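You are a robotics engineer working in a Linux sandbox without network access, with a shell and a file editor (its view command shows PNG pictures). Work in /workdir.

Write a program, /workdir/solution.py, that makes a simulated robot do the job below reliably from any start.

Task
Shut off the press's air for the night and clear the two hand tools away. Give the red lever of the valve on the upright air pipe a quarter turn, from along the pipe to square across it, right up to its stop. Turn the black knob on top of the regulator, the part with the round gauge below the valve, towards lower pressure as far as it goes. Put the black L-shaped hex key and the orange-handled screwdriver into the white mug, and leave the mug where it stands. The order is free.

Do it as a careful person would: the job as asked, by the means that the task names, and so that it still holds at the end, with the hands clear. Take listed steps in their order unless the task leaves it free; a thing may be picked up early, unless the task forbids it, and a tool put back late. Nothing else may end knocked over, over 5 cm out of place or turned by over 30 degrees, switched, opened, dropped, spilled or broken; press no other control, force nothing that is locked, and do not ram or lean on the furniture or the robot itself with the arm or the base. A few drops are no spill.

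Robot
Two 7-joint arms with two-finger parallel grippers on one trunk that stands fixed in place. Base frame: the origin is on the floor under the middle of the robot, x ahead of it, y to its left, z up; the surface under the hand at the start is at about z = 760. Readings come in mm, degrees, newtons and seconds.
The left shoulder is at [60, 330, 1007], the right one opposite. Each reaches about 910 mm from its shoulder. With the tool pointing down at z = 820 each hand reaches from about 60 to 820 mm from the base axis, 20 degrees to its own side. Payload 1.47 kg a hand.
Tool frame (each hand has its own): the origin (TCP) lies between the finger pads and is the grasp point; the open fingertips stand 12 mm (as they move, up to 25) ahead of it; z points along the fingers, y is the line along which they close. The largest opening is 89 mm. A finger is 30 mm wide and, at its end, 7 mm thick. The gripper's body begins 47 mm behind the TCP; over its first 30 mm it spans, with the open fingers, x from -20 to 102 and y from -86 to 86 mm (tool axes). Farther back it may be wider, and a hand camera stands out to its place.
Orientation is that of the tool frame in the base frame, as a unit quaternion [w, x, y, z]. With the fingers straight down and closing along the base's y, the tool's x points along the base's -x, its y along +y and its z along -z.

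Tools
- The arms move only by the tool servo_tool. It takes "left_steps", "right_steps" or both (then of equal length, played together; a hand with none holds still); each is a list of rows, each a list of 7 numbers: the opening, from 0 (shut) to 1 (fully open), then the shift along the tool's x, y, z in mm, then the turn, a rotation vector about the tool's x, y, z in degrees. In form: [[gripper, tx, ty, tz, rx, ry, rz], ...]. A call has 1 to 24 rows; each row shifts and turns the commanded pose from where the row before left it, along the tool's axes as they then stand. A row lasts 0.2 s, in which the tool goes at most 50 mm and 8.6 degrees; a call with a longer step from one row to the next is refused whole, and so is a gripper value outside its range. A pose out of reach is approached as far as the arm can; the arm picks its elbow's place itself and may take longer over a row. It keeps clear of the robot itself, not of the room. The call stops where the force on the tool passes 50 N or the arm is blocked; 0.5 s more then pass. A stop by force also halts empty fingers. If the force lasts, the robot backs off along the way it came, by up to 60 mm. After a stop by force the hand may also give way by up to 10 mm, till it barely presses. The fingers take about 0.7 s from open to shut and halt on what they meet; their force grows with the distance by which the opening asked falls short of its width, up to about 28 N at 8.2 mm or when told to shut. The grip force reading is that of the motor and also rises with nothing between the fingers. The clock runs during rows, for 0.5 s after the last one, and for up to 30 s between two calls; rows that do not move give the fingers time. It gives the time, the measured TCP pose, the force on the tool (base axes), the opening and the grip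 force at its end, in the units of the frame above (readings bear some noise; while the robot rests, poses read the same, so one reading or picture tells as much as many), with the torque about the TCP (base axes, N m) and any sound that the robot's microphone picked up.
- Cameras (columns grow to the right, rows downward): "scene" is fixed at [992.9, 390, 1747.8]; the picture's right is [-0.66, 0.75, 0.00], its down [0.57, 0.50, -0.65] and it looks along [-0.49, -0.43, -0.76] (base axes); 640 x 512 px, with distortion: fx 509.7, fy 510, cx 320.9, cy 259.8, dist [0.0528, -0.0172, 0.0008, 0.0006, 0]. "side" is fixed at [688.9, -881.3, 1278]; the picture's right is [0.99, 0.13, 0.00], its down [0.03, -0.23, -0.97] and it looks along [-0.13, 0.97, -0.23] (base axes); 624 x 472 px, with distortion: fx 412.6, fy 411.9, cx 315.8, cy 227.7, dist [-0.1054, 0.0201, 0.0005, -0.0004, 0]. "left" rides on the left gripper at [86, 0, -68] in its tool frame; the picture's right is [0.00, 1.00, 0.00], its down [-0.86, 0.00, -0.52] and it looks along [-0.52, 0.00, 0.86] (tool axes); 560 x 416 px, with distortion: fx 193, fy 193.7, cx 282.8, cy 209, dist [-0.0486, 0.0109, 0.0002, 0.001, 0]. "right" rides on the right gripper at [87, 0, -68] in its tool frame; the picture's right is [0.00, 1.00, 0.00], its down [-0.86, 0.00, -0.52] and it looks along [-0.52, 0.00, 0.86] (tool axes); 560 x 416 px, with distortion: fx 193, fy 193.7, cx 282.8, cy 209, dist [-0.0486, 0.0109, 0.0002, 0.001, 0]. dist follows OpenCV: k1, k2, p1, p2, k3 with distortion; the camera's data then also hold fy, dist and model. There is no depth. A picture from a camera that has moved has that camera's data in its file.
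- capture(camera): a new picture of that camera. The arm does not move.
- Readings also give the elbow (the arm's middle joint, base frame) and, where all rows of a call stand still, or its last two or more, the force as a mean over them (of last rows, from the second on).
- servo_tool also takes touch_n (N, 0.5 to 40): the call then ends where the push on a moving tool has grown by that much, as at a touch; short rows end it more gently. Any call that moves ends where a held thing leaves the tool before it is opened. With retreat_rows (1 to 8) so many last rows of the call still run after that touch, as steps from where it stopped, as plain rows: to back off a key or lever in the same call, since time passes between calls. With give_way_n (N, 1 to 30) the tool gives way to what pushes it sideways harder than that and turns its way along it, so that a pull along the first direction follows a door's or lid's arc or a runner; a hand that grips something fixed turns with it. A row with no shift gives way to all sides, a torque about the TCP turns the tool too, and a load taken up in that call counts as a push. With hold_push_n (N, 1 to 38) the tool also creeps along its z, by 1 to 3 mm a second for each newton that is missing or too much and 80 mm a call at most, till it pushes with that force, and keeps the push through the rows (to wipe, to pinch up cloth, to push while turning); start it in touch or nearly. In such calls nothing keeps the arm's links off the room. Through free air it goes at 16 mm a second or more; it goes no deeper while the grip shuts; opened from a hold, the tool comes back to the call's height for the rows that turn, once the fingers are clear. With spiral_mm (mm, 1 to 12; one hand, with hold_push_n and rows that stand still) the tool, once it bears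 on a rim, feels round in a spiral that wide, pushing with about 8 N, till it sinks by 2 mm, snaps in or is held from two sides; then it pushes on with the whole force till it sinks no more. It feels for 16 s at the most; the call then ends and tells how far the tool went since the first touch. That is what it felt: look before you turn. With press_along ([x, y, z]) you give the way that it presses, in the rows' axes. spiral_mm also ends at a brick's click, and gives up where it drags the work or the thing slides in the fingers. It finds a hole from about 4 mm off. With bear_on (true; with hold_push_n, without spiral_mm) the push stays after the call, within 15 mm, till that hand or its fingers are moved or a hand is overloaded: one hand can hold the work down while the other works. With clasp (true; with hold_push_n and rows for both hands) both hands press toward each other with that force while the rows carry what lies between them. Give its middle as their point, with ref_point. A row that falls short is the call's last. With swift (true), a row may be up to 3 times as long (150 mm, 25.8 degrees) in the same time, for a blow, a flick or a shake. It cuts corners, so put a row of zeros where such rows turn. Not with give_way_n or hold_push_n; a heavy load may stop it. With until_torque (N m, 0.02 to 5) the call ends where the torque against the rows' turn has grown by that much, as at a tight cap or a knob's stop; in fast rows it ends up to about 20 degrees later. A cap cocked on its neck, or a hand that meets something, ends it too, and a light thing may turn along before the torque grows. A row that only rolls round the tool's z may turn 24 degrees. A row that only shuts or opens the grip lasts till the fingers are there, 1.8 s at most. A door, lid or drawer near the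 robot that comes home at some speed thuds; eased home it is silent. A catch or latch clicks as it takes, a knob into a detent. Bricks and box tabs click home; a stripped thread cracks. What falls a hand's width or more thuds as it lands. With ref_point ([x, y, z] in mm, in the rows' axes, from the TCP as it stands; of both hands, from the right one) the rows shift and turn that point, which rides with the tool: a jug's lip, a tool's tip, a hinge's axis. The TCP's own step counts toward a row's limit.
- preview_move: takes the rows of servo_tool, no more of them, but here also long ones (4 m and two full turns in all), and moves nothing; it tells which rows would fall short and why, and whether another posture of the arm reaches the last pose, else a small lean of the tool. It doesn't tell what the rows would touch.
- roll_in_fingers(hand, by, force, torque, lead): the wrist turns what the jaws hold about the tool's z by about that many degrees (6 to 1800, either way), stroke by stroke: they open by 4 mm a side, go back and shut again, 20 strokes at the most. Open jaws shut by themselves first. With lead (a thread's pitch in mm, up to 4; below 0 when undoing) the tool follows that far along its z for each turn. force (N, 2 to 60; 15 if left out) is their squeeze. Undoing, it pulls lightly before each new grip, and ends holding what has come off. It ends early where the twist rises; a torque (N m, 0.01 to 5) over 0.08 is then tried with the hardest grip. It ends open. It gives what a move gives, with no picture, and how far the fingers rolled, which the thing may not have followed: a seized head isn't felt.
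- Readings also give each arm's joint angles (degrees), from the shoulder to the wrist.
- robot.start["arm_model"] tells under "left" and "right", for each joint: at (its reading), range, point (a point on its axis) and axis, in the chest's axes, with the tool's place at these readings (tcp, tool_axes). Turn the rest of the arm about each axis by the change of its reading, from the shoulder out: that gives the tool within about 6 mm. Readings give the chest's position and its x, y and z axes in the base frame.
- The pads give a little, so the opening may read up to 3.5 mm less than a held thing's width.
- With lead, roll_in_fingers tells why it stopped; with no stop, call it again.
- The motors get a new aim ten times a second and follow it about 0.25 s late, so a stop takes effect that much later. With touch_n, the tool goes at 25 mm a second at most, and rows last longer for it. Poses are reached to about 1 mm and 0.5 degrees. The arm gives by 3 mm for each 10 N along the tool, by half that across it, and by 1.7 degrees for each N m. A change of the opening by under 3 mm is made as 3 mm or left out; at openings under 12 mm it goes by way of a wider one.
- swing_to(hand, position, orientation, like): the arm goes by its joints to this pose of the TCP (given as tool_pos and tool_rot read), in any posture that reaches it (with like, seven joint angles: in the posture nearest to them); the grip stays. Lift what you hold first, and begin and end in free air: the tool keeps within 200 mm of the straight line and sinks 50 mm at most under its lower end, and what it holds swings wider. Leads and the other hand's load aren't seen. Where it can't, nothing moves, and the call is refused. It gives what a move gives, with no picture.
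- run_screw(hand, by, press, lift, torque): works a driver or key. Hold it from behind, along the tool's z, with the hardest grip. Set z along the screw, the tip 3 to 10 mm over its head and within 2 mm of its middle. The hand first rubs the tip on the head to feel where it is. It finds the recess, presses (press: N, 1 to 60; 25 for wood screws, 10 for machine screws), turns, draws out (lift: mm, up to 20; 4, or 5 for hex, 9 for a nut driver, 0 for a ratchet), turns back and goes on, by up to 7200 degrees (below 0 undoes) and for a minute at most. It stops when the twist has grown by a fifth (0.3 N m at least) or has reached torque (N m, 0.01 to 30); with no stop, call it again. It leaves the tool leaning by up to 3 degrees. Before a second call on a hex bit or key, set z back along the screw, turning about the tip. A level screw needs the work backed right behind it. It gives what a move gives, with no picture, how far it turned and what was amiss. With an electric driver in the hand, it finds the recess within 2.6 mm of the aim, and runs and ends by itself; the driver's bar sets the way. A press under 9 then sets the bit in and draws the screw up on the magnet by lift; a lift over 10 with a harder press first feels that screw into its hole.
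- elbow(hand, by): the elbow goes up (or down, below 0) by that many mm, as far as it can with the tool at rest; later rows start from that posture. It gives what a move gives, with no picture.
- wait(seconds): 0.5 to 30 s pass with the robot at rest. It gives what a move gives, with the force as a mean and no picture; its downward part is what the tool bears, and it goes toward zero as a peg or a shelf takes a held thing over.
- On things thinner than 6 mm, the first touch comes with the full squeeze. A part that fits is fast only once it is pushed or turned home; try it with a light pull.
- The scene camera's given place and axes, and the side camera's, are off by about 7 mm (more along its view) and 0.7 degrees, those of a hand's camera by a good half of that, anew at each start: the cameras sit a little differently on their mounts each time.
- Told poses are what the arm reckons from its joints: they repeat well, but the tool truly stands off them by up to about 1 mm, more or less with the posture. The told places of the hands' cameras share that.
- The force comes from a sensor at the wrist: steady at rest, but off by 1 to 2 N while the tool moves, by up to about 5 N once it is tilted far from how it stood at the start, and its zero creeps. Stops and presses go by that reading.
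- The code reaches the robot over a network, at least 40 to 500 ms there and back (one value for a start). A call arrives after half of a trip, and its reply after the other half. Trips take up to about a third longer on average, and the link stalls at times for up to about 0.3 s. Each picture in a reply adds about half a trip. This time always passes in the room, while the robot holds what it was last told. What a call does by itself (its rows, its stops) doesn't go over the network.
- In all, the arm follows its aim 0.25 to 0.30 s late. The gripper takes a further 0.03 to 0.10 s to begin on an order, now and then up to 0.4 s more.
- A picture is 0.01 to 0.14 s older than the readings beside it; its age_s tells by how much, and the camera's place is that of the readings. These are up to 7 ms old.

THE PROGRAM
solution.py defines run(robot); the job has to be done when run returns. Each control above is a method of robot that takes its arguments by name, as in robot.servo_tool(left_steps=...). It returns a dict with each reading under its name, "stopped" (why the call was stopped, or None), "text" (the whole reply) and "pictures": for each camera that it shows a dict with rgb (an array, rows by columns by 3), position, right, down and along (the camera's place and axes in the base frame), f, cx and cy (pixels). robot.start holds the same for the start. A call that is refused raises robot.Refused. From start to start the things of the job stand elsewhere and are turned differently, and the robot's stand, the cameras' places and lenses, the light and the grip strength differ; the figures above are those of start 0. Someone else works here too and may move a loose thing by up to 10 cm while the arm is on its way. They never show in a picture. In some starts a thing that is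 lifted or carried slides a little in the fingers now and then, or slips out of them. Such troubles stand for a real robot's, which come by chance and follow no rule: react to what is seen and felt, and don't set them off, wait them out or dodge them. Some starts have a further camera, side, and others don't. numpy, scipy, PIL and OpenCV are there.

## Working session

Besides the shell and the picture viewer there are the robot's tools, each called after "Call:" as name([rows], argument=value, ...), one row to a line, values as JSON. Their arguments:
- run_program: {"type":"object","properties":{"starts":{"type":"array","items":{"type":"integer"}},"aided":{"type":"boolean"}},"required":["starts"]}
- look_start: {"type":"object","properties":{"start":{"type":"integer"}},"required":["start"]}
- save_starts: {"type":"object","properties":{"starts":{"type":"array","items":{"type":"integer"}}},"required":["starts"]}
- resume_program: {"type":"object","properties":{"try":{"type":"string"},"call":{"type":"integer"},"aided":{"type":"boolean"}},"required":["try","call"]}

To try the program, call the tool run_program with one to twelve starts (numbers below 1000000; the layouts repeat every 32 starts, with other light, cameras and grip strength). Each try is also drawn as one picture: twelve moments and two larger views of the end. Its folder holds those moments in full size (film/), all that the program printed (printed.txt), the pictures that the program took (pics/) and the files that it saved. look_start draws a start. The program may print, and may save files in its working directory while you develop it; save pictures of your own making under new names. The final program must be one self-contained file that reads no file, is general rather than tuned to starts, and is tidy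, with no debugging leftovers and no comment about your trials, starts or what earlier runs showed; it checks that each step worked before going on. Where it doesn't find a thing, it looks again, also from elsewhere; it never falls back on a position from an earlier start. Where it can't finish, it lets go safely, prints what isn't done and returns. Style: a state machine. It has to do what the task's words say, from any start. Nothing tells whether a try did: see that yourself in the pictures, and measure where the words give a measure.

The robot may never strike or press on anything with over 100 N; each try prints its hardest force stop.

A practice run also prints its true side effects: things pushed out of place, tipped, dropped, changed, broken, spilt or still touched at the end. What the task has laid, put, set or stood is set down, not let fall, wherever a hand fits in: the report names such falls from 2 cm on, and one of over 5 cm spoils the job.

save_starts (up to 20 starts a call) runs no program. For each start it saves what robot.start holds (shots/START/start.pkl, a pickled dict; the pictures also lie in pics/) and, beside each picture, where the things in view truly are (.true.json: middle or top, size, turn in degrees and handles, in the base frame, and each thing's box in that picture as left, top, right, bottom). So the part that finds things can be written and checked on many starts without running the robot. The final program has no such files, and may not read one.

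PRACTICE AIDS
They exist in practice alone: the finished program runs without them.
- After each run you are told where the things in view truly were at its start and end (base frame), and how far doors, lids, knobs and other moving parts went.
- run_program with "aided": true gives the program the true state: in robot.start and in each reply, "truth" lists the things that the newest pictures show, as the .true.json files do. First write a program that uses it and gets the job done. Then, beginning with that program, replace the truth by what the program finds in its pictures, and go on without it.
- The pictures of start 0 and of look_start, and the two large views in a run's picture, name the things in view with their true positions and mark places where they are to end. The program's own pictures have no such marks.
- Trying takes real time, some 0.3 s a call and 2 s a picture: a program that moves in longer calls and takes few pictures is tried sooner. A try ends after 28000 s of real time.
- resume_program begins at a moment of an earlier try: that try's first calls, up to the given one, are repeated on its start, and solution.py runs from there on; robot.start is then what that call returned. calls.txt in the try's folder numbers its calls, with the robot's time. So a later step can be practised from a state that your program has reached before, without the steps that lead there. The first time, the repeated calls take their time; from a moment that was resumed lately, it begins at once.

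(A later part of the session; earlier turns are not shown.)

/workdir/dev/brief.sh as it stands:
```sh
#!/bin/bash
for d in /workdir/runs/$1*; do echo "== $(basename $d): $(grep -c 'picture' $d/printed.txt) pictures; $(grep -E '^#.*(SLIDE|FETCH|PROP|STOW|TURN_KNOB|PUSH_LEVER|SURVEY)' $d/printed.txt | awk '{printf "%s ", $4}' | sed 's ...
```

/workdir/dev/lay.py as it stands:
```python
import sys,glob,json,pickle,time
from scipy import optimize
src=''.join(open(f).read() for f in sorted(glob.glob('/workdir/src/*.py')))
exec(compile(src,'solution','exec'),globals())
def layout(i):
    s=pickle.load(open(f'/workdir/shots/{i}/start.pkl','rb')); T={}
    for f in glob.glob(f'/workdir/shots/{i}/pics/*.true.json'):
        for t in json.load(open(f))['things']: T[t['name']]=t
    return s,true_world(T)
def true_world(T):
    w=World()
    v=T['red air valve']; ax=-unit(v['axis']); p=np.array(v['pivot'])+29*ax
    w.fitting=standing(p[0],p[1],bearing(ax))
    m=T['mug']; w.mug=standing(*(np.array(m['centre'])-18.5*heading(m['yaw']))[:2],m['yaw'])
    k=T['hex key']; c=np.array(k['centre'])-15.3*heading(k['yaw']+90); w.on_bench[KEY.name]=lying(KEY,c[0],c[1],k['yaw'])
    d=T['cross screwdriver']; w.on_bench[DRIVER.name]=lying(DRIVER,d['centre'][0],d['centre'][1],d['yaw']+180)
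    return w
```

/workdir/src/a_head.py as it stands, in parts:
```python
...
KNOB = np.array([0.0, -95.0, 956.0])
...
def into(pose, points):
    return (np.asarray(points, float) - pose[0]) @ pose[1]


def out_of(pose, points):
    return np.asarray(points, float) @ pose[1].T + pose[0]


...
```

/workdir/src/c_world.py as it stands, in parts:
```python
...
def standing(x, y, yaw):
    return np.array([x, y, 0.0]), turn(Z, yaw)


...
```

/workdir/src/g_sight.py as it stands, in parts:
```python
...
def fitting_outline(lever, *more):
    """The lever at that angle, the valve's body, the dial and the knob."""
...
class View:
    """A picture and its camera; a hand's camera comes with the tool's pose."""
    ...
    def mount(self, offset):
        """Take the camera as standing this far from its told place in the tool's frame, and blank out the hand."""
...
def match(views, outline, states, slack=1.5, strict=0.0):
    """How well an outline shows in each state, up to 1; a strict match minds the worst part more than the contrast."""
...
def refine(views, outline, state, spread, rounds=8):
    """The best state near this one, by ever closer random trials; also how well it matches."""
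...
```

Call:
run_program(starts=[1027,1028,1049,1034,1035,1036,1037,1038,1039,1040,1041,1042], aided=true)

```text
start 1027: the program ran to its end; ended at 303 s after 174 calls; force stops 0; side effects: none; picture: runs/043_start1027/film.png
truly, at the start (base frame, mm): red air valve middle [821.0, 50.0, 1179.0], turned to 0.0 degrees (shut 90.0, open 0.0); pressure knob middle [850.0, -45.0, 971.0], turned to 200.0 degrees (shut 0.0, open 320.0); hex key middle [652.0, 10.0, 762.0], turned -175.0 degrees; mug middle [448.0, 3.0, 807.0], turned 45.0 degrees; cross screwdriver middle [436.0, -329.0, 775.0], turned -87.0 degrees
truly, at the end (base frame, mm): red air valve middle [821.0, 104.0, 1125.0], turned to 90.0 degrees (shut 90.0, open 0.0); pressure knob middle [850.0, -45.0, 971.0], turned to -0.0 degrees (shut 0.0, open 320.0); hex key middle [449.0, -18.0, 814.0], turned -169.0 degrees; mug middle [448.0, 3.0, 807.0], turned 45.0 degrees; cross screwdriver middle [457.0, -15.0, 863.0], turned -10.0 degrees
truly, parts that move: red air valve turns from 90 (shut) to 0 (open) degrees: 0 at the start, 0 to 90 on the way, 90 at the end; pressure knob turns from 0 (shut) to 320 (open) degrees: 200 at the start, -0 to 200 on the way, -0 at the end; gauge needle turns from 0 (shut) to 270 (open) degrees: 1.1 at the start, 1.1 to 1.1 on the way, 1.1 at the end

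start 1028: the program ran to its end; ended at 316 s after 172 calls; force stops 0; side effects: none; picture: runs/043_start1028/film.png
truly, at the start (base frame, mm): red air valve middle [821.0, 50.0, 1179.0], turned to 0.0 degrees (shut 90.0, open 0.0); pressure knob middle [850.0, -45.0, 971.0], turned to 200.0 degrees (shut 0.0, open 320.0); hex key middle [543.0, -243.0, 762.0], turned -93.0 degrees; mug middle [324.0, -34.0, 807.0], turned 96.0 degrees; cross screwdriver middle [365.0, -251.0, 775.0], turned 54.0 degrees
truly, at the end (base frame, mm): red air valve middle [821.0, 104.0, 1125.0], turned to 90.0 degrees (shut 90.0, open 0.0); pressure knob middle [850.0, -45.0, 971.0], turned to 0.0 degrees (shut 0.0, open 320.0); hex key middle [304.0, -57.0, 814.0], turned 37.0 degrees; mug middle [324.0, -34.0, 807.0], turned 96.0 degrees; cross screwdriver middle [303.0, -48.0, 864.0], turned 178.0 degrees
truly, parts that move: red air valve turns from 90 (shut) to 0 (open) degrees: 0 at the start, 0 to 90 on the way, 90 at the end; pressure knob turns from 0 (shut) to 320 (open) degrees: 200 at the start, -0 to 200 on the way, 0 at the end; gauge needle turns from 0 (shut) to 270 (open) degrees: 135 at the start, 1.1 to 135 on the way, 1.1 at the end

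start 1049: the program ran to its end; ended at 380 s after 208 calls; force stops 0; side effects: none; picture: runs/043_start1049/film.png
truly, at the start (base frame, mm): red air valve middle [871.0, 0.0, 1179.0], turned to 0.0 degrees (shut 90.0, open 0.0); pressure knob middle [900.0, -95.0, 971.0], turned to 200.0 degrees (shut 0.0, open 320.0); hex key middle [621.0, -80.0, 762.0], turned 109.0 degrees; mug middle [348.0, -75.0, 807.0], turned -32.0 degrees; cross screwdriver middle [816.0, -189.0, 775.0], turned 53.0 degrees
truly, at the end (base frame, mm): red air valve middle [871.0, 54.0, 1125.0], turned to 90.0 degrees (shut 90.0, open 0.0); pressure knob middle [900.0, -95.0, 971.0], turned to -0.0 degrees (shut 0.0, open 320.0); hex key middle [342.0, -90.0, 814.0], turned 127.0 degrees; mug middle [348.0, -75.0, 807.0], turned -32.0 degrees; cross screwdriver middle [324.0, -43.0, 864.0], turned 101.0 degrees
truly, parts that move: red air valve turns from 90 (shut) to 0 (open) degrees: 0 at the start, 0 to 90 on the way, 90 at the end; pressure knob turns from 0 (shut) to 320 (open) degrees: 200 at the start, -0 to 200.3 on the way, -0 at the end; gauge needle turns from 0 (shut) to 270 (open) degrees: 1.1 at the start, 1.1 to 1.1 on the way, 1.1 at the end

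start 1034: the program ran to its end; ended at 406 s after 196 calls; force stops 1, the hardest at 50 N; side effects: none; picture: runs/043_start1034/film.png
truly, at the start (base frame, mm): red air valve middle [757.0, 475.0, 1179.0], turned to 0.0 degrees (shut 90.0, open 0.0); pressure knob middle [845.0, 428.0, 971.0], turned to 200.0 degrees (shut 0.0, open 320.0); hex key middle [647.0, 149.0, 762.0], turned 115.0 degrees; mug middle [316.0, 147.0, 807.0], turned -103.0 degrees; cross screwdriver middle [470.0, 186.0, 775.0], turned -53.0 degrees
truly, at the end (base frame, mm): red air valve middle [719.0, 513.0, 1125.0], turned to 90.0 degrees (shut 90.0, open 0.0); pressure knob middle [845.0, 428.0, 971.0], turned to -0.0 degrees (shut 0.0, open 320.0); hex key middle [302.0, 154.0, 814.0], turned 61.0 degrees; mug middle [316.0, 147.0, 807.0], turned -103.0 degrees; cross screwdriver middle [312.0, 150.0, 867.0], turned -115.0 degrees
truly, parts that move: red air valve turns from 90 (shut) to 0 (open) degrees: 0 at the start, 0 to 90 on the way, 90 at the end; pressure knob turns from 0 (shut) to 320 (open) degrees: 200 at the start, -0 to 200.1 on the way, -0 at the end; gauge needle turns from 0 (shut) to 270 (open) degrees: 1.1 at the start, 1.1 to 1.1 on the way, 1.1 at the end

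start 1035: the program ran to its end; ended at 384 s after 189 calls; force stops 0; side effects: none; picture: runs/043_start1035/film.png
truly, at the start (base frame, mm): red air valve middle [821.0, 250.0, 1179.0], turned to 0.0 degrees (shut 90.0, open 0.0); pressure knob middle [850.0, 155.0, 971.0], turned to 200.0 degrees (shut 0.0, open 320.0); hex key middle [689.0, -53.0, 762.0], turned -167.0 degrees; mug middle [271.0, 169.0, 807.0], turned -135.0 degrees; cross screwdriver middle [806.0, 12.0, 775.0], turned 105.0 degrees
truly, at the end (base frame, mm): red air valve middle [821.0, 304.0, 1125.0], turned to 90.0 degrees (shut 90.0, open 0.0); pressure knob middle [850.0, 155.0, 971.0], turned to 0.0 degrees (shut 0.0, open 320.0); hex key middle [266.0, 170.0, 814.0], turned 71.0 degrees; mug middle [271.0, 169.0, 807.0], turned -134.0 degrees; cross screwdriver middle [268.0, 166.0, 865.0], turned -124.0 degrees
truly, parts that move: red air valve turns from 90 (shut) to 0 (open) degrees: 0 at the start, 0 to 90 on the way, 90 at the end; pressure knob turns from 0 (shut) to 320 (open) degrees: 200 at the start, -0 to 200 on the way, 0 at the end; gauge needle turns from 0 (shut) to 270 (open) degrees: 1.1 at the start, 1.1 to 1.1 on the way, 1.1 at the end

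start 1036: the program ran to its end; ended at 333 s after 178 calls; force stops 0; side effects: none; picture: runs/043_start1036/film.png
truly, at the start (base frame, mm): red air valve middle [821.0, 250.0, 1179.0], turned to 0.0 degrees (shut 90.0, open 0.0); pressure knob middle [850.0, 155.0, 971.0], turned to 200.0 degrees (shut 0.0, open 320.0); hex key middle [752.0, 36.0, 762.0], turned -174.0 degrees; mug middle [283.0, 291.0, 807.0], turned 164.0 degrees; cross screwdriver middle [449.0, -124.0, 775.0], turned -1.0 degrees
truly, at the end (base frame, mm): red air valve middle [821.0, 304.0, 1125.0], turned to 90.0 degrees (shut 90.0, open 0.0); pressure knob middle [850.0, 155.0, 971.0], turned to -0.0 degrees (shut 0.0, open 320.0); hex key middle [305.0, 307.0, 813.0], turned -61.0 degrees; mug middle [283.0, 291.0, 807.0], turned 164.0 degrees; cross screwdriver middle [307.0, 307.0, 866.0], turned 93.0 degrees
truly, parts that move: red air valve turns from 90 (shut) to 0 (open) degrees: 0 at the start, 0 to 90 on the way, 90 at the end; pressure knob turns from 0 (shut) to 320 (open) degrees: 200 at the start, 0 to 200 on the way, -0 at the end; gauge needle turns from 0 (shut) to 270 (open) degrees: 135 at the start, 1.1 to 135 on the way, 1.1 at the end

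start 1037: the program ran to its end; ended at 366 s after 200 calls; force stops 0; side effects: none; picture: runs/043_start1037/film.png
truly, at the start (base frame, mm): red air valve middle [821.0, 50.0, 1179.0], turned to 0.0 degrees (shut 90.0, open 0.0); pressure knob middle [850.0, -45.0, 971.0], turned to 200.0 degrees (shut 0.0, open 320.0); hex key middle [661.0, -28.0, 762.0], turned 156.0 degrees; mug middle [315.0, -184.0, 807.0], turned -108.0 degrees; cross screwdriver middle [499.0, -1.0, 775.0], turned 84.0 degrees
truly, at the end (base frame, mm): red air valve middle [821.0, 104.0, 1125.0], turned to 90.0 degrees (shut 90.0, open 0.0); pressure knob middle [850.0, -45.0, 971.0], turned to 0.0 degrees (shut 0.0, open 320.0); hex key middle [299.0, -172.0, 813.0], turned 32.0 degrees; mug middle [315.0, -184.0, 807.0], turned -108.0 degrees; cross screwdriver middle [302.0, -155.0, 867.0], turned 170.0 degrees
truly, parts that move: red air valve turns from 90 (shut) to 0 (open) degrees: 0 at the start, 0 to 90 on the way, 90 at the end; pressure knob turns from 0 (shut) to 320 (open) degrees: 200 at the start, -0 to 200 on the way, 0 at the end; gauge needle turns from 0 (shut) to 270 (open) degrees: 1.1 at the start, 1.1 to 1.1 on the way, 1.1 at the end

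start 1038: the program ran to its end; ended at 334 s after 191 calls; force stops 0; side effects: none; picture: runs/043_start1038/film.png
truly, at the start (base frame, mm): red air valve middle [821.0, 50.0, 1179.0], turned to 0.0 degrees (shut 90.0, open 0.0); pressure knob middle [850.0, -45.0, 971.0], turned to 200.0 degrees (shut 0.0, open 320.0); hex key middle [614.0, -150.0, 762.0], turned 155.0 degrees; mug middle [441.0, 80.0, 807.0], turned -172.0 degrees; cross screwdriver middle [275.0, -130.0, 775.0], turned -57.0 degrees
truly, at the end (base frame, mm): red air valve middle [821.0, 104.0, 1125.0], turned to 90.0 degrees (shut 90.0, open 0.0); pressure knob middle [850.0, -45.0, 971.0], turned to -0.0 degrees (shut 0.0, open 320.0); hex key middle [438.0, 72.0, 814.0], turned 54.0 degrees; mug middle [441.0, 80.0, 807.0], turned -173.0 degrees; cross screwdriver middle [463.0, 59.0, 865.0], turned -90.0 degrees
truly, parts that move: red air valve turns from 90 (shut) to 0 (open) degrees: 0 at the start, 0 to 90 on the way, 90 at the end; pressure knob turns from 0 (shut) to 320 (open) degrees: 200 at the start, -0 to 200 on the way, -0 at the end; gauge needle turns from 0 (shut) to 270 (open) degrees: 135 at the start, 1.1 to 135 on the way, 1.1 at the end

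start 1039: the program ran to its end; ended at 364 s after 189 calls; force stops 0; side effects: none; picture: runs/043_start1039/film.png
truly, at the start (base frame, mm): red air valve middle [821.0, 100.0, 1179.0], turned to 0.0 degrees (shut 90.0, open 0.0); pressure knob middle [850.0, 5.0, 971.0], turned to 200.0 degrees (shut 0.0, open 320.0); hex key middle [755.0, 48.0, 762.0], turned 132.0 degrees; mug middle [248.0, 25.0, 807.0], turned -90.0 degrees; cross screwdriver middle [478.0, -95.0, 775.0], turned 112.0 degrees
truly, at the end (base frame, mm): red air valve middle [821.0, 154.0, 1125.0], turned to 90.0 degrees (shut 90.0, open 0.0); pressure knob middle [850.0, 5.0, 971.0], turned to -0.0 degrees (shut 0.0, open 320.0); hex key middle [250.0, 46.0, 808.0], turned 178.0 degrees; mug middle [248.0, 25.0, 807.0], turned -89.0 degrees; cross screwdriver middle [226.0, 37.0, 867.0], turned -135.0 degrees
truly, parts that move: red air valve turns from 90 (shut) to 0 (open) degrees: 0 at the start, 0 to 90 on the way, 90 at the end; pressure knob turns from 0 (shut) to 320 (open) degrees: 200 at the start, -0 to 200 on the way, -0 at the end; gauge needle turns from 0 (shut) to 270 (open) degrees: 1.1 at the start, 1.1 to 1.1 on the way, 1.1 at the end

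start 1040: the program ran to its end; ended at 409 s after 216 calls; force stops 0; side effects: none; picture: runs/043_start1040/film.png
truly, at the start (base frame, mm): red air valve middle [821.0, 250.0, 1179.0], turned to 0.0 degrees (shut 90.0, open 0.0); pressure knob middle [850.0, 155.0, 971.0], turned to 200.0 degrees (shut 0.0, open 320.0); hex key middle [681.0, -51.0, 762.0], turned 22.0 degrees; mug middle [335.0, 306.0, 807.0], turned 39.0 degrees; cross screwdriver middle [496.0, 209.0, 775.0], turned 115.0 degrees
truly, at the end (base frame, mm): red air valve middle [821.0, 304.0, 1125.0], turned to 90.0 degrees (shut 90.0, open 0.0); pressure knob middle [850.0, 155.0, 971.0], turned to -0.0 degrees (shut 0.0, open 320.0); hex key middle [307.0, 278.0, 814.0], turned 90.0 degrees; mug middle [335.0, 306.0, 807.0], turned 39.0 degrees; cross screwdriver middle [312.0, 274.0, 865.0], turned -106.0 degrees
truly, parts that move: red air valve turns from 90 (shut) to 0 (open) degrees: 0 at the start, 0 to 90 on the way, 90 at the end; pressure knob turns from 0 (shut) to 320 (open) degrees: 200 at the start, -0 to 200 on the way, -0 at the end; gauge needle turns from 0 (shut) to 270 (open) degrees: 1.1 at the start, 1.1 to 1.1 on the way, 1.1 at the end

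start 1041: the program ran to its end; ended at 309 s after 183 calls; force stops 0; side effects: none; picture: runs/043_start1041/film.png
truly, at the start (base frame, mm): red air valve middle [871.0, 300.0, 1179.0], turned to 0.0 degrees (shut 90.0, open 0.0); pressure knob middle [900.0, 205.0, 971.0], turned to 200.0 degrees (shut 0.0, open 320.0); hex key middle [901.0, 136.0, 762.0], turned -141.0 degrees; mug middle [467.0, 247.0, 807.0], turned 17.0 degrees; cross screwdriver middle [629.0, 216.0, 775.0], turned -53.0 degrees
truly, at the end (base frame, mm): red air valve middle [871.0, 354.0, 1125.0], turned to 90.0 degrees (shut 90.0, open 0.0); pressure knob middle [900.0, 205.0, 971.0], turned to -0.0 degrees (shut 0.0, open 320.0); hex key middle [451.0, 265.0, 813.0], turned -67.0 degrees; mug middle [467.0, 247.0, 807.0], turned 17.0 degrees; cross screwdriver middle [467.0, 242.0, 868.0], turned 57.0 degrees
truly, parts that move: red air valve turns from 90 (shut) to 0 (open) degrees: 0 at the start, 0 to 90 on the way, 90 at the end; pressure knob turns from 0 (shut) to 320 (open) degrees: 200 at the start, -0 to 200.1 on the way, -0 at the end; gauge needle turns from 0 (shut) to 270 (open) degrees: 135 at the start, 1.1 to 135 on the way, 1.1 at the end

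start 1042: the program ran to its end; ended at 336 s after 198 calls; force stops 0; side effects: none; picture: runs/043_start1042/film.png
truly, at the start (base frame, mm): red air valve middle [871.0, 100.0, 1179.0], turned to 0.0 degrees (shut 90.0, open 0.0); pressure knob middle [900.0, 5.0, 971.0], turned to 200.0 degrees (shut 0.0, open 320.0); hex key middle [768.0, -167.0, 762.0], turned 30.0 degrees; mug middle [323.0, 70.0, 807.0], turned 37.0 degrees; cross screwdriver middle [421.0, -137.0, 775.0], turned 29.0 degrees
truly, at the end (base frame, mm): red air valve middle [871.0, 154.0, 1125.0], turned to 90.0 degrees (shut 90.0, open 0.0); pressure knob middle [900.0, 5.0, 971.0], turned to -0.0 degrees (shut 0.0, open 320.0); hex key middle [298.0, 68.0, 812.0], turned -57.0 degrees; mug middle [323.0, 70.0, 807.0], turned 37.0 degrees; cross screwdriver middle [292.0, 74.0, 871.0], turned 168.0 degrees
truly, parts that move: red air valve turns from 90 (shut) to 0 (open) degrees: 0 at the start, 0 to 90 on the way, 90 at the end; pressure knob turns from 0 (shut) to 320 (open) degrees: 200 at the start, -0 to 200 on the way, -0 at the end; gauge needle turns from 0 (shut) to 270 (open) degrees: 86.2 at the start, 1.1 to 86.2 on the way, 1.1 at the end
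```

```bash
cd /workdir && dev/brief.sh 043
```

```text
== 043_start1027: 16 pictures; ? K V p ST ST 
== 043_start1028: 16 pictures; ? K V p ST ST 
== 043_start1034: 21 pictures; ? K V p ? p ST ST ? ST 
     FORCE servo_tool left [42.9, 46.6, -36.2, 89.7, 31.9, 54.2, 111.0] -> [41.2, 28.1, -28.0, 114.9, 19.4, 41.3, 56.3] like 0 0.0 [569.0, 197.0, 789.3] [-1.0, -0.3, 1.8] [0.07, -0.02, -0.02] stopped in row 24 (left hand): the force on the tool passed its limit at 50 N (the reading None
Setback in 'prop': the hex key slipped out of the fingers.
Setback in 'stow': the screwdriver slipped out of the fingers.
== 043_start1035: 21 pictures; ? K V f p ST ST 
== 043_start1036: 18 pictures; ? K V f p ST ST 
== 043_start1037: 18 pictures; ? K V p ? p ST ST 
Setback in 'prop': the hex key slipped out of the fingers.
== 043_start1038: 16 pictures; ? K V p ST ST 
== 043_start1039: 19 pictures; ? K V f p ST ST 
== 043_start1040: 22 pictures; ? K V f f f p ST ST 
== 043_start1041: 20 pictures; ? K V f p ST ST 
== 043_start1042: 21 pictures; ? K K V f p ST ST 
Setback in 'turn_knob': the gauge still shows pressure.
== 043_start1049: 21 pictures; ? K V f p ST ? ST ST 
Setback in 'stow': the hex key slipped out of the fingers.
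```

```bash
cd /workdir && grep -A70 -m1 "TURN_KNOB" runs/043_start1042/printed.txt | cut -c1-220; echo ......; grep -B14 -A30 "Setback in 'stow'" runs/043_start1049/printed.txt | cut -c1-200;  echo ......; grep -B14 -A12 "Setback in 'stow'" runs/043_start1034/printed.txt | cut -c1-200
```

```text
#36 t=52 cpu=9 TURN_KNOB knob turn_knob None left n4 cost 6.0
     #41 t=61 l n8 [884.5, 3.2, 981.2] F [-4.5, -5.6, -1.9] w 32.5 ([0.16, -0.21, 0.14], 0.3)  
     #45 t=68 l n8 [885.1, 3.2, 981.2] F [-4.3, -6.6, -2.2] w 32.8 ([0.11, -0.36, 0.15], 0.3)  
     #49 t=74 l n8 [884.5, 6.8, 981.5] F [0.3, -4.4, -2.1] w 33.1 ([0.06, -0.24, 0.45], 0.3) stopped in row 5 (left hand): the torque grew by the amount asked; the comm 
     #54 t=83 l n8 [885.1, 7.5, 981.2] F [0.9, -3.9, -1.9] w 32.8 ([0.07, -0.19, 0.57], 0.3) stopped in row 3 (left hand): the torque grew by the amount asked; the comm 
   picture 07 left
   fitting [895.9 106.7   1.6  -0. ] err [-4.1  6.7  1.6  0. ]
   find_pointer [45.88, 0.8399999737739563]
Setback in 'turn_knob': the gauge still shows pressure.
#60 t=91 cpu=9 RECOVER 
#60 t=91 cpu=9 CHOOSE 
#60 t=91 cpu=10 APPROACH knob turn_knob None left n4 cost 6.1
   picture 08 left
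   fitting [899.7  99.4   0.4  -0. ] err [-0.3 -0.6  0.4  0. ]
   find_pointer [None, 0.0]
#62 t=93 cpu=10 TURN_KNOB knob turn_knob None left n4 cost 6.3
     #67 t=101 l n8 [889.5, 3.9, 981.9] F [-2.9, 0.5, -0.9] w 33.1 ([0.08, -0.32, 0.26], 0.4)  
     #71 t=107 l n8 [889.8, 4.0, 982.3] F [-2.4, 1.2, 0.8] w 33.1 ([-0.05, -0.43, 0.22], 0.4)  
     #76 t=116 l n8 [889.3, 3.8, 981.0] F [-1.0, -4.9, -1.2] w 32.5 ([-0.18, -0.61, 0.37], 0.4)  
     #81 t=123 l n8 [889.7, 3.8, 981.1] F [2.4, -0.3, -2.1] w 32.8 ([-0.09, -0.69, 0.16], 0.4)  
     #85 t=130 l n8 [889.3, 3.6, 982.2] F [-1.0, 1.6, -0.5] w 33.1 ([0.16, -0.24, 0.2], 0.4)  
     #89 t=138 l n8 [890.3, 4.0, 982.2] F [1.3, -1.2, -1.6] w 32.5 ([-0.1, -0.25, 0.5], 0.4) stopped in row 8 (left hand): the torque grew by the amount asked; the comm 
     #95 t=147 l n8 [890.3, 8.3, 979.6] F [1.0, -3.7, -1.5] w 33.1 ([0.23, -0.22, 0.62], 0.4) stopped in row 2 (left hand): the torque grew by the amount asked; the comm 
     #100 t=152 l n8 [890.4, 7.5, 980.2] F [0.9, -3.9, -2.2] w 33.1 ([0.17, -0.13, 0.39], 0.4) stopped in row 3 (left hand): the torque grew by the amount asked; the comm 
   picture 09 left
   fitting [899.7  99.4   0.4  -0. ] err [-0.3 -0.6  0.4  0. ]
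   find_pointer [130.27, 0.8399999737739563]
#106 t=158 cpu=10 CHOOSE 
#106 t=158 cpu=10 APPROACH valve push_lever None left n10 cost 2.5
   picture 10 left
   fitting [899.7  99.4   0.4  -0. ] err [-0.3 -0.6  0.4  0. ]
   find_pointer [0.05, 1.0]
#108 t=160 cpu=11 PUSH_LEVER valve push_lever None left n10 cost 2.2
     #109 t=162 l n1 [767.9, 88.5, 1215.3] F [1.4, -4.0, -2.0] w 0.0   
     #110 t=163 l n3 [832.4, 77.7, 1215.2] F [1.3, -4.1, -2.2] w 0.0   
     #111 t=164 l n1 [856.6, 73.2, 1215.0] F [1.3, -4.0, -2.2] w 0.0   
     #112 t=166 l n2 [854.3, 79.4, 1216.4] F [3.2, -13.7, -2.6] w 0.0   
     #113 t=166 l n1 [854.1, 79.8, 1216.4] F [2.6, -22.7, -3.5] w 0.0   
     #114 t=167 l n1 [853.9, 88.8, 1216.7] F [-4.7, -22.7, -4.5] w 0.0   
     #115 t=168 l n1 [854.3, 97.2, 1217.7] F [-12.2, -22.0, -4.0] w 0.0   
     #116 t=169 l n3 [854.3, 116.3, 1217.0] F [-11.2, -22.4, 0.3] w 0.0   
     #117 t=171 l n3 [854.9, 135.2, 1212.2] F [-11.2, -21.1, 4.9] w 0.0   
     #118 t=172 l n3 [855.2, 153.2, 1203.1] F [-10.1, -18.8, 8.7] w 0.0   
     #119 t=173 l n3 [855.7, 169.0, 1189.7] F [-8.1, -15.7, 11.6] w 0.0   
     #120 t=174 l n3 [856.1, 181.0, 1174.8] F [-7.0, -11.8, 13.8] w 0.0   
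     #121 t=176 l n3 [856.6, 190.0, 1157.0] F [-1.8, -8.5, 15.1] w 0.0   
     #122 t=177 l n2 [856.8, 192.7, 1147.3] F [3.9, -6.9, 15.6] w 0.0   
     #123 t=178 l n2 [856.7, 194.2, 1147.1] F [9.7, -5.3, 23.4] w 0.0   
     #124 t=179 l n5 [768.0, 209.5, 1149.8] F [1.5, -4.2, -2.1] w 0.0   
     #125 t=181 l n1 [767.9, 209.5, 1148.8] F [1.5, -4.4, -2.0] w 88.7   
   picture 11 left
   find_pointer [89.11, 0.9900000095367432]
#126 t=181 cpu=11 CHOOSE 
#126 t=181 cpu=12 APPROACH hex key fetch hex key right n7 cost 3.6
   picture 12 right
   camera_offset [[1.08, -1.38, 0.23]]
   find screwdriver 0.00 [ 419. -141.  209.]
   find hex key 0.99 [ 774. -177.   30.]
   noted hex key [ 774.2 -177.2   30.4   -0. ] err [-1.5  3.   0.4  0. ]
#133 t=194 cpu=13 FETCH hex key fetch hex key right n7 cost 3.6
     #134 t=197 r n1 [736.1, -205.7, 855.3] F [0.8, 0.2, -1.1] w 23.5   
     #135 t=199 r n2 [743.3, -195.6, 824.1] F [0.6, 0.1, -0.9] w 23.5   
     #136 t=202 r n1 [749.1, -191.5, 792.2] F [0.5, 0.4, -0.6] w 23.5   
     #137 t=203 r n3 [749.7, -191.5, 787.1] F [0.7, 0.5, -0.3] w 23.5  stopped in row 3 (right hand): the force on the tool changed by as much as  
     #138 t=204 r n2 [750.0, -191.6, 787.1] F [-1.8, -0.2, 4.5] w 24.1   
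     #139 t=206 r n1 [750.9, -191.0, 786.7] F [-0.9, 0.5, 5.5] w 6.1   
     #140 t=210 r n22 [495.0, -137.7, 787.0] F [0.0, 0.2, 1.1] w 6.1   
        true hex key [512.0, -113.0, 763.0] 30.0 0
     #141 t=212 r n1 [495.1, -137.3, 787.4] F [0.5, 1.7, 1.1] w 12.8   
     #142 t=213 r n3 [484.9, -144.8, 876.2] F [0.7, 0.2, -1.0] w 12.8   
     #143 t=214 r n1 [484.9, -144.7, 876.1] F [0.6, 0.3, -1.0] w 88.7   
......
#149 t=257 cpu=22 CHOOSE 
#149 t=257 cpu=24 APPROACH hex key stow hex key right n6 cost 3.9
   picture 14 right
   find screwdriver 0.88 [ 561. -242.  231.]
   noted screwdriver [ 560.9 -242.3 -129.2   -4.2] err [ 0.9 -0.3 -1.2  0. ]
   find hex key 0.82 [ 595. -190.  125.]
   noted hex key [ 594.8 -189.4  125.3   10.7] err [ 0.4 -0.4 -0.7  1. ]
#152 t=263 cpu=26 STOW hex key stow hex key right n6 cost 4.4
     #153 t=267 r n1 [638.2, -250.4, 865.2] F [0.0, 0.1, 0.0] w 19.5   
     #154 t=269 r n4 [631.2, -240.7, 823.0] F [0.5, 0.1, 0.3] w 19.5   
     #155 t=271 r n2 [619.8, -224.8, 793.0] F [0.3, 0.2, 0.7] w 19.5   
     #156 t=272 r n1 [620.1, -224.5, 792.6] F [0.6, 0.2, 1.4] w 6.0   
     #157 t=274 r n6 [619.5, -224.5, 874.0] F [0.5, 0.5, 0.1] w 0.0  stopped in row 5 (right hand): the held thing left the tool; the commanded  
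        true hex key [585.0, -202.0, 771.0] 124.0 11
Setback in 'stow': the hex key slipped out of the fingers.
#157 t=274 cpu=26 RECOVER 
     #158 t=275 r n1 [619.5, -224.5, 874.0] F [0.3, 0.2, 0.0] w 20.0   
     #159 t=276 r n4 [645.0, -261.0, 940.6] F [0.4, 0.0, 0.4] w 20.0   
#159 t=276 cpu=26 SURVEY 
   picture 15 left
   find mug 0.89 [333. -64.   0.]
   noted mug [332.7 -64.2 -33.   -0. ] err [ 0.4  1.  -1.   0. ]
   orange_in_mug [0.0]
   streak_in_mug [138, 0.11999999731779099]
   find screwdriver 0.93 [ 560. -242.  231.]
   noted screwdriver [ 560.3 -241.6 -129.3   -4.2] err [ 0.3  0.4 -0.3  0. ]
   find hex key 0.67 [ 600. -190.  129.]
   noted hex key [ 597.8 -191.8  124.6   11.3] err [0.2 1.6 0.6 0.4]
#166 t=288 cpu=28 CHOOSE 
#166 t=288 cpu=31 APPROACH hex key stow hex key right n6 cost 4.5
   picture 16 right
   find screwdriver 0.90 [ 559. -242.  231.]
   noted screwdriver [ 558.9 -242.1 -129.4   -4.2] err [-1.1 -0.1 -0.4  0. ]
   find hex key 0.87 [ 597. -193.  125.]
   noted hex key [ 596.7 -192.9  124.7   11.6] err [-1.   0.6  0.7  0.7]
#172 t=303 cpu=34 STOW hex key stow hex key right n6 cost 4.9
     #173 t=308 r n1 [635.0, -211.2, 869.0] F [0.0, -0.5, 0.4] w 19.5   
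     #174 t=310 r n4 [631.7, -224.8, 827.8] F [0.2, -0.3, 0.5] w 19.5   
     #175 t=312 r n1 [621.8, -222.5, 793.1] F [0.3, -0.2, 0.2] w 19.5   
     #176 t=313 r n1 [621.8, -222.7, 793.1] F [0.3, -0.2, 0.4] w 5.7   
     #177 t=315 r n6 [620.4, -223.4, 913.5] F [0.2, -0.3, -0.4] w 5.7   
        true hex key [584.0, -204.0, 890.0] 127.0 14
     #178 t=319 r n14 [341.1, -71.6, 970.3] F [0.0, -0.7, 0.3] w 5.2   
        true hex key [329.0, -85.0, 926.0] 108.0 77
   picture 17 scene
......
   orange_in_mug [0.0]
   streak_in_mug [244, 0.4000000059604645]
#153 t=288 cpu=29 CHOOSE 
#153 t=288 cpu=43 APPROACH screwdriver stow screwdriver left n6 cost 6.4
   picture 17 left
   find screwdriver 0.90 [468. 188. 126.]
   noted screwdriver [468.4 187.6 126.4  -4.2] err [-1.6  1.6 -0.6  0. ]
#158 t=310 cpu=44 STOW screwdriver stow screwdriver left n6 cost 6.2
     #159 t=314 l n1 [468.0, 186.9, 866.2] F [-0.5, -0.5, 0.3] w 43.5   
     #160 t=316 l n3 [467.1, 189.7, 822.4] F [-0.1, -0.5, 0.0] w 43.5   
     #161 t=318 l n1 [466.5, 190.6, 786.7] F [-0.2, -0.4, 0.3] w 43.5   
     #162 t=319 l n1 [466.6, 190.6, 786.9] F [-0.8, 0.1, 3.1] w 27.3   
     #163 t=322 l n6 [466.8, 190.6, 906.1] F [-0.5, -0.6, 0.3] w 0.0  stopped in row 6 (left hand): the held thing left the tool; the commanded p 
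        true cross screwdriver [472.0, 173.0, 775.0] -58.0 22
Setback in 'stow': the screwdriver slipped out of the fingers.
#163 t=322 cpu=44 RECOVER 
     #164 t=323 l n1 [466.7, 190.6, 905.9] F [-0.4, -0.5, 0.3] w 44.0   
     #165 t=325 l n4 [466.3, 191.1, 986.0] F [-0.2, -0.3, 0.3] w 44.0   
#165 t=325 cpu=44 SURVEY 
   picture 18 right
   camera_offset [[0.84, -3.33, -4.86]]
   find mug 0.91 [320. 164.   0.]
   noted mug [ 320.5  163.7 -102.    -0. ] err [ 0.3 -1.3  1.   0. ]
   orange_in_mug [0.0]
   streak_in_mug [246, 0.46000000834465027]
   find screwdriver 0.92 [473. 173. 123.]
   noted screwdriver [473.  173.1 122.9  -4.2] err [1.  0.1 0.9 0. ]
```

```bash
cd /workdir && for d in runs/03[0-5]* runs/043*; do awk '/TURN_KNOB/{k=1} k&&/find_pointer/{print; k=0}' $d/printed.txt; done | awk '{print $2,$3}' | tr -d '[],' | awk '{printf "%s/%.2f ", $1, $2}'; echo; grep -h "fitting \[" runs/043*/printed.txt | awk -F'err' '{print $2}' | paste -sd' ' | fold -w 200
```

```text
131.78/0.89 129.7/0.89 130.44/0.76 131.23/0.92 131.7/0.80 130.12/0.96 131.47/0.96 130.94/0.74 131.27/0.89 132.28/0.78 132.66/0.88 130.86/0.90 130.4/0.82 129.36/0.82 130.15/0.88 131.63/0.82 155.35/0.52 131.89/0.85 130.35/0.95 130.01/0.79 131.4/0.92 45.88/0.84 130.27/0.84 129.4/0.90 
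   [ 2.7  0.4 -1.9  0. ]  [ 0.2  0.7 -0.3  0. ]  [ 0.8 -0.4 -0.4  0. ]  [ 1.  -0.7 -0.5  0. ]  [ 1.  -0.5 -0.5  0. ]    [ 2.7 -3.  -1.4  0. ]  [ 1.1 -2.8 -0.3  0. ]  [ 1.3 -1.5 -0.1  0. ]  [ 0.3 -0.8 
 0.1  0. ]  [-0.4 -0.3  0.1  0. ]    [ 1.2 -0.9 -1.8  0. ]  [-1.1 -3.1  0.3  0. ]  [-0.8 -2.9  0.2  0. ]  [-0.2 -1.1  0.3  0. ]  [-0.1 -0.9  0.3  0. ]  [-0.5 -1.1  0.3  0. ]    [ 1.1 -0.9 -0.2  0. ]  
[-0.1 -0.9  0.5  0. ]  [-0.  -0.9  0.5  0. ]  [ 0.4 -0.8  0.5  0. ]  [ 0.7 -0.9  0.4  0. ]  [ 0.4 -1.   0.3  0. ]  [ 0.4 -1.   0.3  0. ]  [ 0.4 -1.   0.3  0. ]    [ 0.8 -0.2 -0.7  0. ]  [-0.4 -0.3  0.
1  0. ]  [ 0.2 -0.5  0.1  0. ]  [ 0.5 -0.6  0.   0. ]  [ 0.4 -0.5  0.1  0. ]    [-1.9  4.5 -0.9  0. ]  [-3.2  4.7 -0.1  0. ]  [-3.7  4.4 -0.1  0. ]  [-3.8  4.3 -0.1  0. ]  [-3.5  2.8 -0.3  0. ]    [ 0
.3 -1.5  0.1  0. ]  [ 0.  -1.5  0.1  0. ]  [ 0.  -0.3  0.3  0. ]  [-0.1  0.   0.4  0. ]  [-0.   0.   0.3  0. ]    [ 2.3  1.5 -0.4  0. ]  [0.5 1.4 0.7 0. ]  [0.6 1.5 0.7 0. ]  [0.1 0.8 0.6 0. ]  [-0.1 
 0.7  0.6  0. ]  [0.2 0.4 0.5 0. ]    [1.1 1.5 0.8 0. ]  [1.9 1.4 0.4 0. ]  [0.1 2.  0.7 0. ]  [-0.4  2.2  0.9  0. ]  [1.4 0.7 0.3 0. ]    [ 2.5 -1.  -1.8  0. ]  [ 0.2 -0.6 -0.3  0. ]  [ 0.1 -0.6 -0.2
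  0. ]  [ 1.2 -0.6 -0.2  0. ]  [ 0.9 -0.2 -0.1  0. ]  [ 0.8 -0.2 -0.2  0. ]  [ 0.8 -0.2 -0.2  0. ]    [-2.2  6.6 -0.7  0. ]  [-5.3  6.7  1.5  0. ]  [-5.4  6.7  1.5  0. ]  [-4.3  6.7  1.5  0. ]  [-4.1 
 6.7  1.6  0. ]  [-0.3 -0.6  0.4  0. ]  [-0.3 -0.6  0.4  0. ]  [-0.3 -0.6  0.4  0. ]    [ 1.6 -1.8 -1.4  0. ]  [ 0.3 -1.6 -0.6  0. ]  [-0.3 -0.1 -0.2  0. ]  [-0.5  0.   0.   0. ]  [-0.5  0.1  0.   0. 
]  [-0.1  0.6  0.1  0. ]
```

```bash
cd /workdir && head -60 runs/043_start1042/printed.txt | cut -c1-200
```

```text
        true hex key [768.0, -167.0, 762.0] 30.0 0
        true mug [323.0, 70.0, 807.0] 37.0 0
        true cross screwdriver [421.0, -137.0, 775.0] 29.0 0
#0 t=0 cpu=0 LOCATE 
   picture 01 right
   camera_offset [[0.92, -1.35, 0.4]]
   find_fitting [[883.7, 110.32, 0.0, 5.9, 0.0, 0.0], 0.7900000214576721]
   picture 02 right
   camera_offset [[0.95, -1.32, 0.3]]
   find_fitting [[897.41, 106.61, 0.0, -0.43, 0.0, 0.0], 0.8399999737739563]
   fitting [897.8 106.6  -0.7  -0. ] err [-2.2  6.6 -0.7  0. ]
#19 t=23 cpu=2 SURVEY 
   picture 03 left
   camera_offset [[3.52, 1.15, -7.56]]
   fitting [894.7 106.7   1.5  -0. ] err [-5.3  6.7  1.5  0. ]
   find mug 0.59 [309.  58.   0.]
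   noted mug [308.6  57.9  36.   -0. ] err [ 0.4 -1.  -1.   0. ]
   picture 04 left
   camera_offset [[3.61, 1.12, -7.69]]
   find mug 0.87 [309.  58.   0.]
   noted mug [308.7  57.8  36.   -0. ] err [ 0.5 -1.1 -1.   0. ]
   orange_in_mug [0.0]
   streak_in_mug [138, 0.10000000149011612]
   find screwdriver 0.92 [ 420. -140.  208.]
   find screwdriver 0.91 [ 420. -142.  207.]
   noted screwdriver [ 420.2 -140.4 -152.1   -4.2] err [-0.8 -3.4 -1.1  0. ]
   find hex key 0.35 [764. 252.   2.]
   find hex key 0.35 [ 467. -120.  210.]
   picture 05 left
   camera_offset [[3.64, 1.14, -7.78]]
   fitting [894.6 106.7   1.5  -0. ] err [-5.4  6.7  1.5  0. ]
   find hex key 0.85 [ 776. -182.   30.]
   noted hex key [ 775.7 -182.3   30.2   -0. ] err [ 0.  -2.   0.2  0. ]
#31 t=44 cpu=7 CHOOSE 
#31 t=44 cpu=8 APPROACH knob turn_knob None left n4 cost 7.0
   picture 06 left
   camera_offset [[3.69, 1.12, -7.8]]
   fitting [895.7 106.7   1.5  -0. ] err [-4.3  6.7  1.5  0. ]
   find_pointer [None, 0.0]
#36 t=52 cpu=9 TURN_KNOB knob turn_knob None left n4 cost 6.0
     #41 t=61 l n8 [884.5, 3.2, 981.2] F [-4.5, -5.6, -1.9] w 32.5 ([0.16, -0.21, 0.14], 0.3)  
     #45 t=68 l n8 [885.1, 3.2, 981.2] F [-4.3, -6.6, -2.2] w 32.8 ([0.11, -0.36, 0.15], 0.3)  
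     #49 t=74 l n8 [884.5, 6.8, 981.5] F [0.3, -4.4, -2.1] w 33.1 ([0.06, -0.24, 0.45], 0.3) stopped in row 5 (left hand): the torque grew by the amount asked; the comm 
     #54 t=83 l n8 [885.1, 7.5, 981.2] F [0.9, -3.9, -1.9] w 32.8 ([0.07, -0.19, 0.57], 0.3) stopped in row 3 (left hand): the torque grew by the amount asked; the comm 
   picture 07 left
   fitting [895.9 106.7   1.6  -0. ] err [-4.1  6.7  1.6  0. ]
   find_pointer [45.88, 0.8399999737739563]
Setback in 'turn_knob': the gauge still shows pressure.
#60 t=91 cpu=9 RECOVER 
#60 t=91 cpu=9 CHOOSE 
#60 t=91 cpu=10 APPROACH knob turn_knob None left n4 cost 6.1
   picture 08 left
   fitting [899.7  99.4   0.4  -0. ] err [-0.3 -0.6  0.4  0. ]
   find_pointer [None, 0.0]
#62 t=93 cpu=10 TURN_KNOB knob turn_knob None left n4 cost 6.3
     #67 t=101 l n8 [889.5, 3.9, 981.9] F [-2.9, 0.5, -0.9] w 33.1 ([0.08, -0.32, 0.26], 0.4)  
     #71 t=107 l n8 [889.8, 4.0, 982.3] F [-2.4, 1.2, 0.8] w 33.1 ([-0.05, -0.43, 0.22], 0.4)  
     #76 t=116 l n8 [889.3, 3.8, 981.0] F [-1.0, -4.9, -1.2] w 32.5 ([-0.18, -0.61, 0.37], 0.4)  
     #81 t=123 l n8 [889.7, 3.8, 981.1] F [2.4, -0.3, -2.1] w 32.8 ([-0.09, -0.69, 0.16], 0.4)  
     #85 t=130 l n8 [889.3, 3.6, 982.2] F [-1.0, 1.6, -0.5] w 33.1 ([0.16, -0.24, 0.2], 0.4)  
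```

```bash
cd /workdir && grep -B4 "find_pointer \[155.35" runs/03[0-5]*/printed.txt | cut -c1-200; grep -h "find_pointer" runs/0[12]*/printed.txt | awk '{print $2,$3}' | tr -d '[],' | awk '$1>100 || $1<-5 || ($1>10 && $1<80) {printf "%s/%.2f ", $1, $2}' | fold -w 200
```

```text
None/0.00 129.22/0.77 None/0.00 131.56/0.89 -101.93/0.11 130.53/0.72 None/0.00 130.59/0.81 None/0.00 131.94/0.87 None/0.00 128.65/0.87 None/0.00 131.29/0.93 None/0.00 136.08/0.89 None/0.00 132.96/0.91
 None/0.00 132.12/0.89 None/0.00 131.14/0.93 None/0.00 132.13/0.69 None/0.00 128.84/0.95 None/0.00 133.45/0.95 None/0.00 66.13/0.93 None/0.00 131.43/0.92 None/0.00 130.33/0.98 None/0.00 131.77/0.88 No
ne/0.00 128.78/0.65 None/0.00 132.29/0.92 None/0.00 131.46/0.92 None/0.00 130.35/0.84 None/0.00 132.26/0.88 None/0.00 132.23/0.90 None/0.00 128.81/0.86 None/0.00 130.23/0.94 None/0.00 131.53/0.90 None
/0.00 130.65/0.89 None/0.00 127.31/0.75 None/0.00 130.85/0.73 None/0.00 131.63/0.86 None/0.00 133.19/0.92 -116.13/0.14 130.7/0.81 None/0.00 130.45/0.88 None/0.00 132.88/0.89 None/0.00 129.94/0.84 None
/0.00 132.47/0.94 None/0.00 131.23/0.97 -118.49/0.11 132.63/0.92 None/0.00 128.55/0.84 None/0.00 132.32/0.71 None/0.00 131.21/0.96 None/0.00 130.32/0.86 None/0.00 130.46/0.73 None/0.00 132.35/0.91 Non
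e/0.00 131.22/0.92 None/0.00 131.29/0.92 None/0.00 131.81/0.63 None/0.00 133.59/0.82 None/0.00 53.75/0.94 None/0.00 132.38/0.92 None/0.00 131.64/0.78 None/0.00 129.56/0.88 None/0.00 129.67/0.88 None/0
.00 132.38/0.74 None/0.00 130.92/0.82 None/0.00 130.24/0.85 None/0.00 131.12/0.95 None/0.00 132.7/0.96 None/0.00 129.08/0.85 None/0.00 131.73/0.80 
```

```bash
cd /workdir && grep -B8 "find_pointer \[155.35" runs/043*/printed.txt | cut -c1-220
```

```text
runs/043_start1037/printed.txt-     #60 t=108 r n18 [835.2, -49.9, 987.2] F [-2.6, 1.5, 0.4] w 33.1 ([-0.11, 0.05, -0.25], 0.3) stopped in row 15 (right hand): the torque grew by the amount asked; the co 
runs/043_start1037/printed.txt-     #65 t=115 r n18 [832.9, -44.8, 979.8] F [-1.9, -0.8, 0.0] w 33.1 ([-0.03, 0.12, 0.0], 0.3) stopped in row 2 (right hand): the torque grew by the amount asked; the com 
runs/043_start1037/printed.txt-     #70 t=123 r n18 [836.7, -46.5, 984.2] F [-0.7, 1.1, -0.6] w 32.9 ([-0.09, -0.09, 0.03], 0.3) stopped in row 9 (right hand): the torque grew by the amount asked; the com 
runs/043_start1037/printed.txt-     #75 t=129 r n18 [833.6, -45.5, 979.6] F [-1.7, -0.5, -0.2] w 33.6 ([-0.11, 0.03, 0.03], 0.3) stopped in row 2 (right hand): the torque grew by the amount asked; the com 
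runs/043_start1037/printed.txt-     #80 t=136 r n18 [834.6, -46.0, 981.0] F [-2.4, -0.8, -0.5] w 33.6 ([-0.08, -0.01, 0.13], 0.3) stopped in row 2 (right hand): the torque grew by the amount asked; the com 
runs/043_start1037/printed.txt-   picture 06 right
runs/043_start1037/printed.txt-   camera_offset [[-3.24, -0.82, 3.87]]
runs/043_start1037/printed.txt-   fitting [846.2  54.3  -0.1  -0. ] err [-3.8  4.3 -0.1  0. ]
runs/043_start1037/printed.txt:   find_pointer [155.35, 0.5199999809265137]
```

```bash
cd /workdir/dev && export OMP_NUM_THREADS=1 && ls ../runs/043_start1037 && ls -d ../runs/0[23]*/ | wc -l && cat > kf.py <<'EOF'
from lay import *
import re,os
np.set_printoptions(suppress=True,precision=1)
def tool_of(rd,h):
    w,x,y,z=rd[h+'_tool_rot']; return np.array(rd[h+'_tool_pos'],float),Rotation.from_quat([x,y,z,w]).as_matrix()
def cases(pattern):
    for d in sorted(glob.glob('/workdir/runs/'+pattern)):
        if not os.path.exists(d+'/printed.txt'): continue
        L=open(d+'/printed.txt').read().split('\n'); offs={}; cur=None; fit=None
        for i,l in enumerate(L):
            m=re.match(r'\s+picture (\d+) (left|right)',l)
            if m: cur=(m.group(1),m.group(2))
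            m=re.match(r'\s+camera_offset \[(.*)\]',l)
            if m and cur: offs[cur[1]]=np.array(eval(m.group(1)))
            m=re.match(r'\s+fitting \[(.*?)\] err \[(.*?)\]',l)
            if m: fit=np.array(m.group(1).split(),float); err=np.array(m.group(2).split(),float)
            if 'find_pointer' in l and cur and fit is not None:
                f=glob.glob(f'{d}/**/{cur[0]}_*.pkl',recursive=True)
                if not f: continue
                pic,rd,T,_=pickle.load(open(f[0],'rb'))
                v=View(pic,tool_of(rd,cur[1])); v.mount(offs[cur[1]])
                nxt=' '.join(L[i+1:i+3]); kind='knob' if 'TURN_KNOB' in nxt else 'needle' if 'turn_knob' in f[0] else 'lever' if 'PUSH_LEVER' in nxt else 'other'
                yield os.path.basename(d),kind,v,fit,fit-err,l
if __name__=='__main__':
  E=[]
  for name,kind,v,fit,true,l in cases('0[234]*'):
    if kind!='knob': continue
    s=np.array([fit[0],fit[1],0,fit[2],0,0]); tp=out_of(standing(*true[:3]),KNOB)
    s2,sc=refine([v],fitting_outline(0),s,(3,3,0,0,0,0))
    a=into((np.zeros(3),standing(*true[:3])[1]),out_of(standing(*fit[:3]),KNOB)-tp)[:2]; b=into((np.zeros(3),standing(*true[:3])[1]),out_of(standing(*s2[[0,1,3]]),KNOB)-tp)[:2]
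    E.append((*a,*b))
    if max(np.hypot(*a),np.hypot(*b))>3: print(name,a,b,round(float(sc),2))
  E=np.array(E); print(len(E),E.mean(0),E.std(0),np.abs(E).max(0))
EOF
python kf.py
```

```text
01_locate.pkl
02_locate.pkl
03_survey.pkl
04_survey.pkl
05_approach.pkl
06_turn_knob.pkl
07_approach.pkl
08_push_lever.pkl
09_approach.pkl
10_survey.pkl
11_approach.pkl
12_prop.pkl
13_approach.pkl
14_stow.pkl
15_stow.pkl
16_approach.pkl
17_stow.pkl
18_stow.pkl
calls.txt
film
film.png
pics
printed.txt
solution.py
106
022_start108 [-0.5  1.4] [-0.5  3.5] 0.29
043_start1037 [-3.9  4.4] [-3.6  0. ] 0.24
043_start1042 [-1.8  6.7] [ 0.  -0.7] 0.31
85 [0.2 0.1 0.1 0.1] [1.  1.4 0.8 1. ] [3.9 6.7 3.6 3.5]
```

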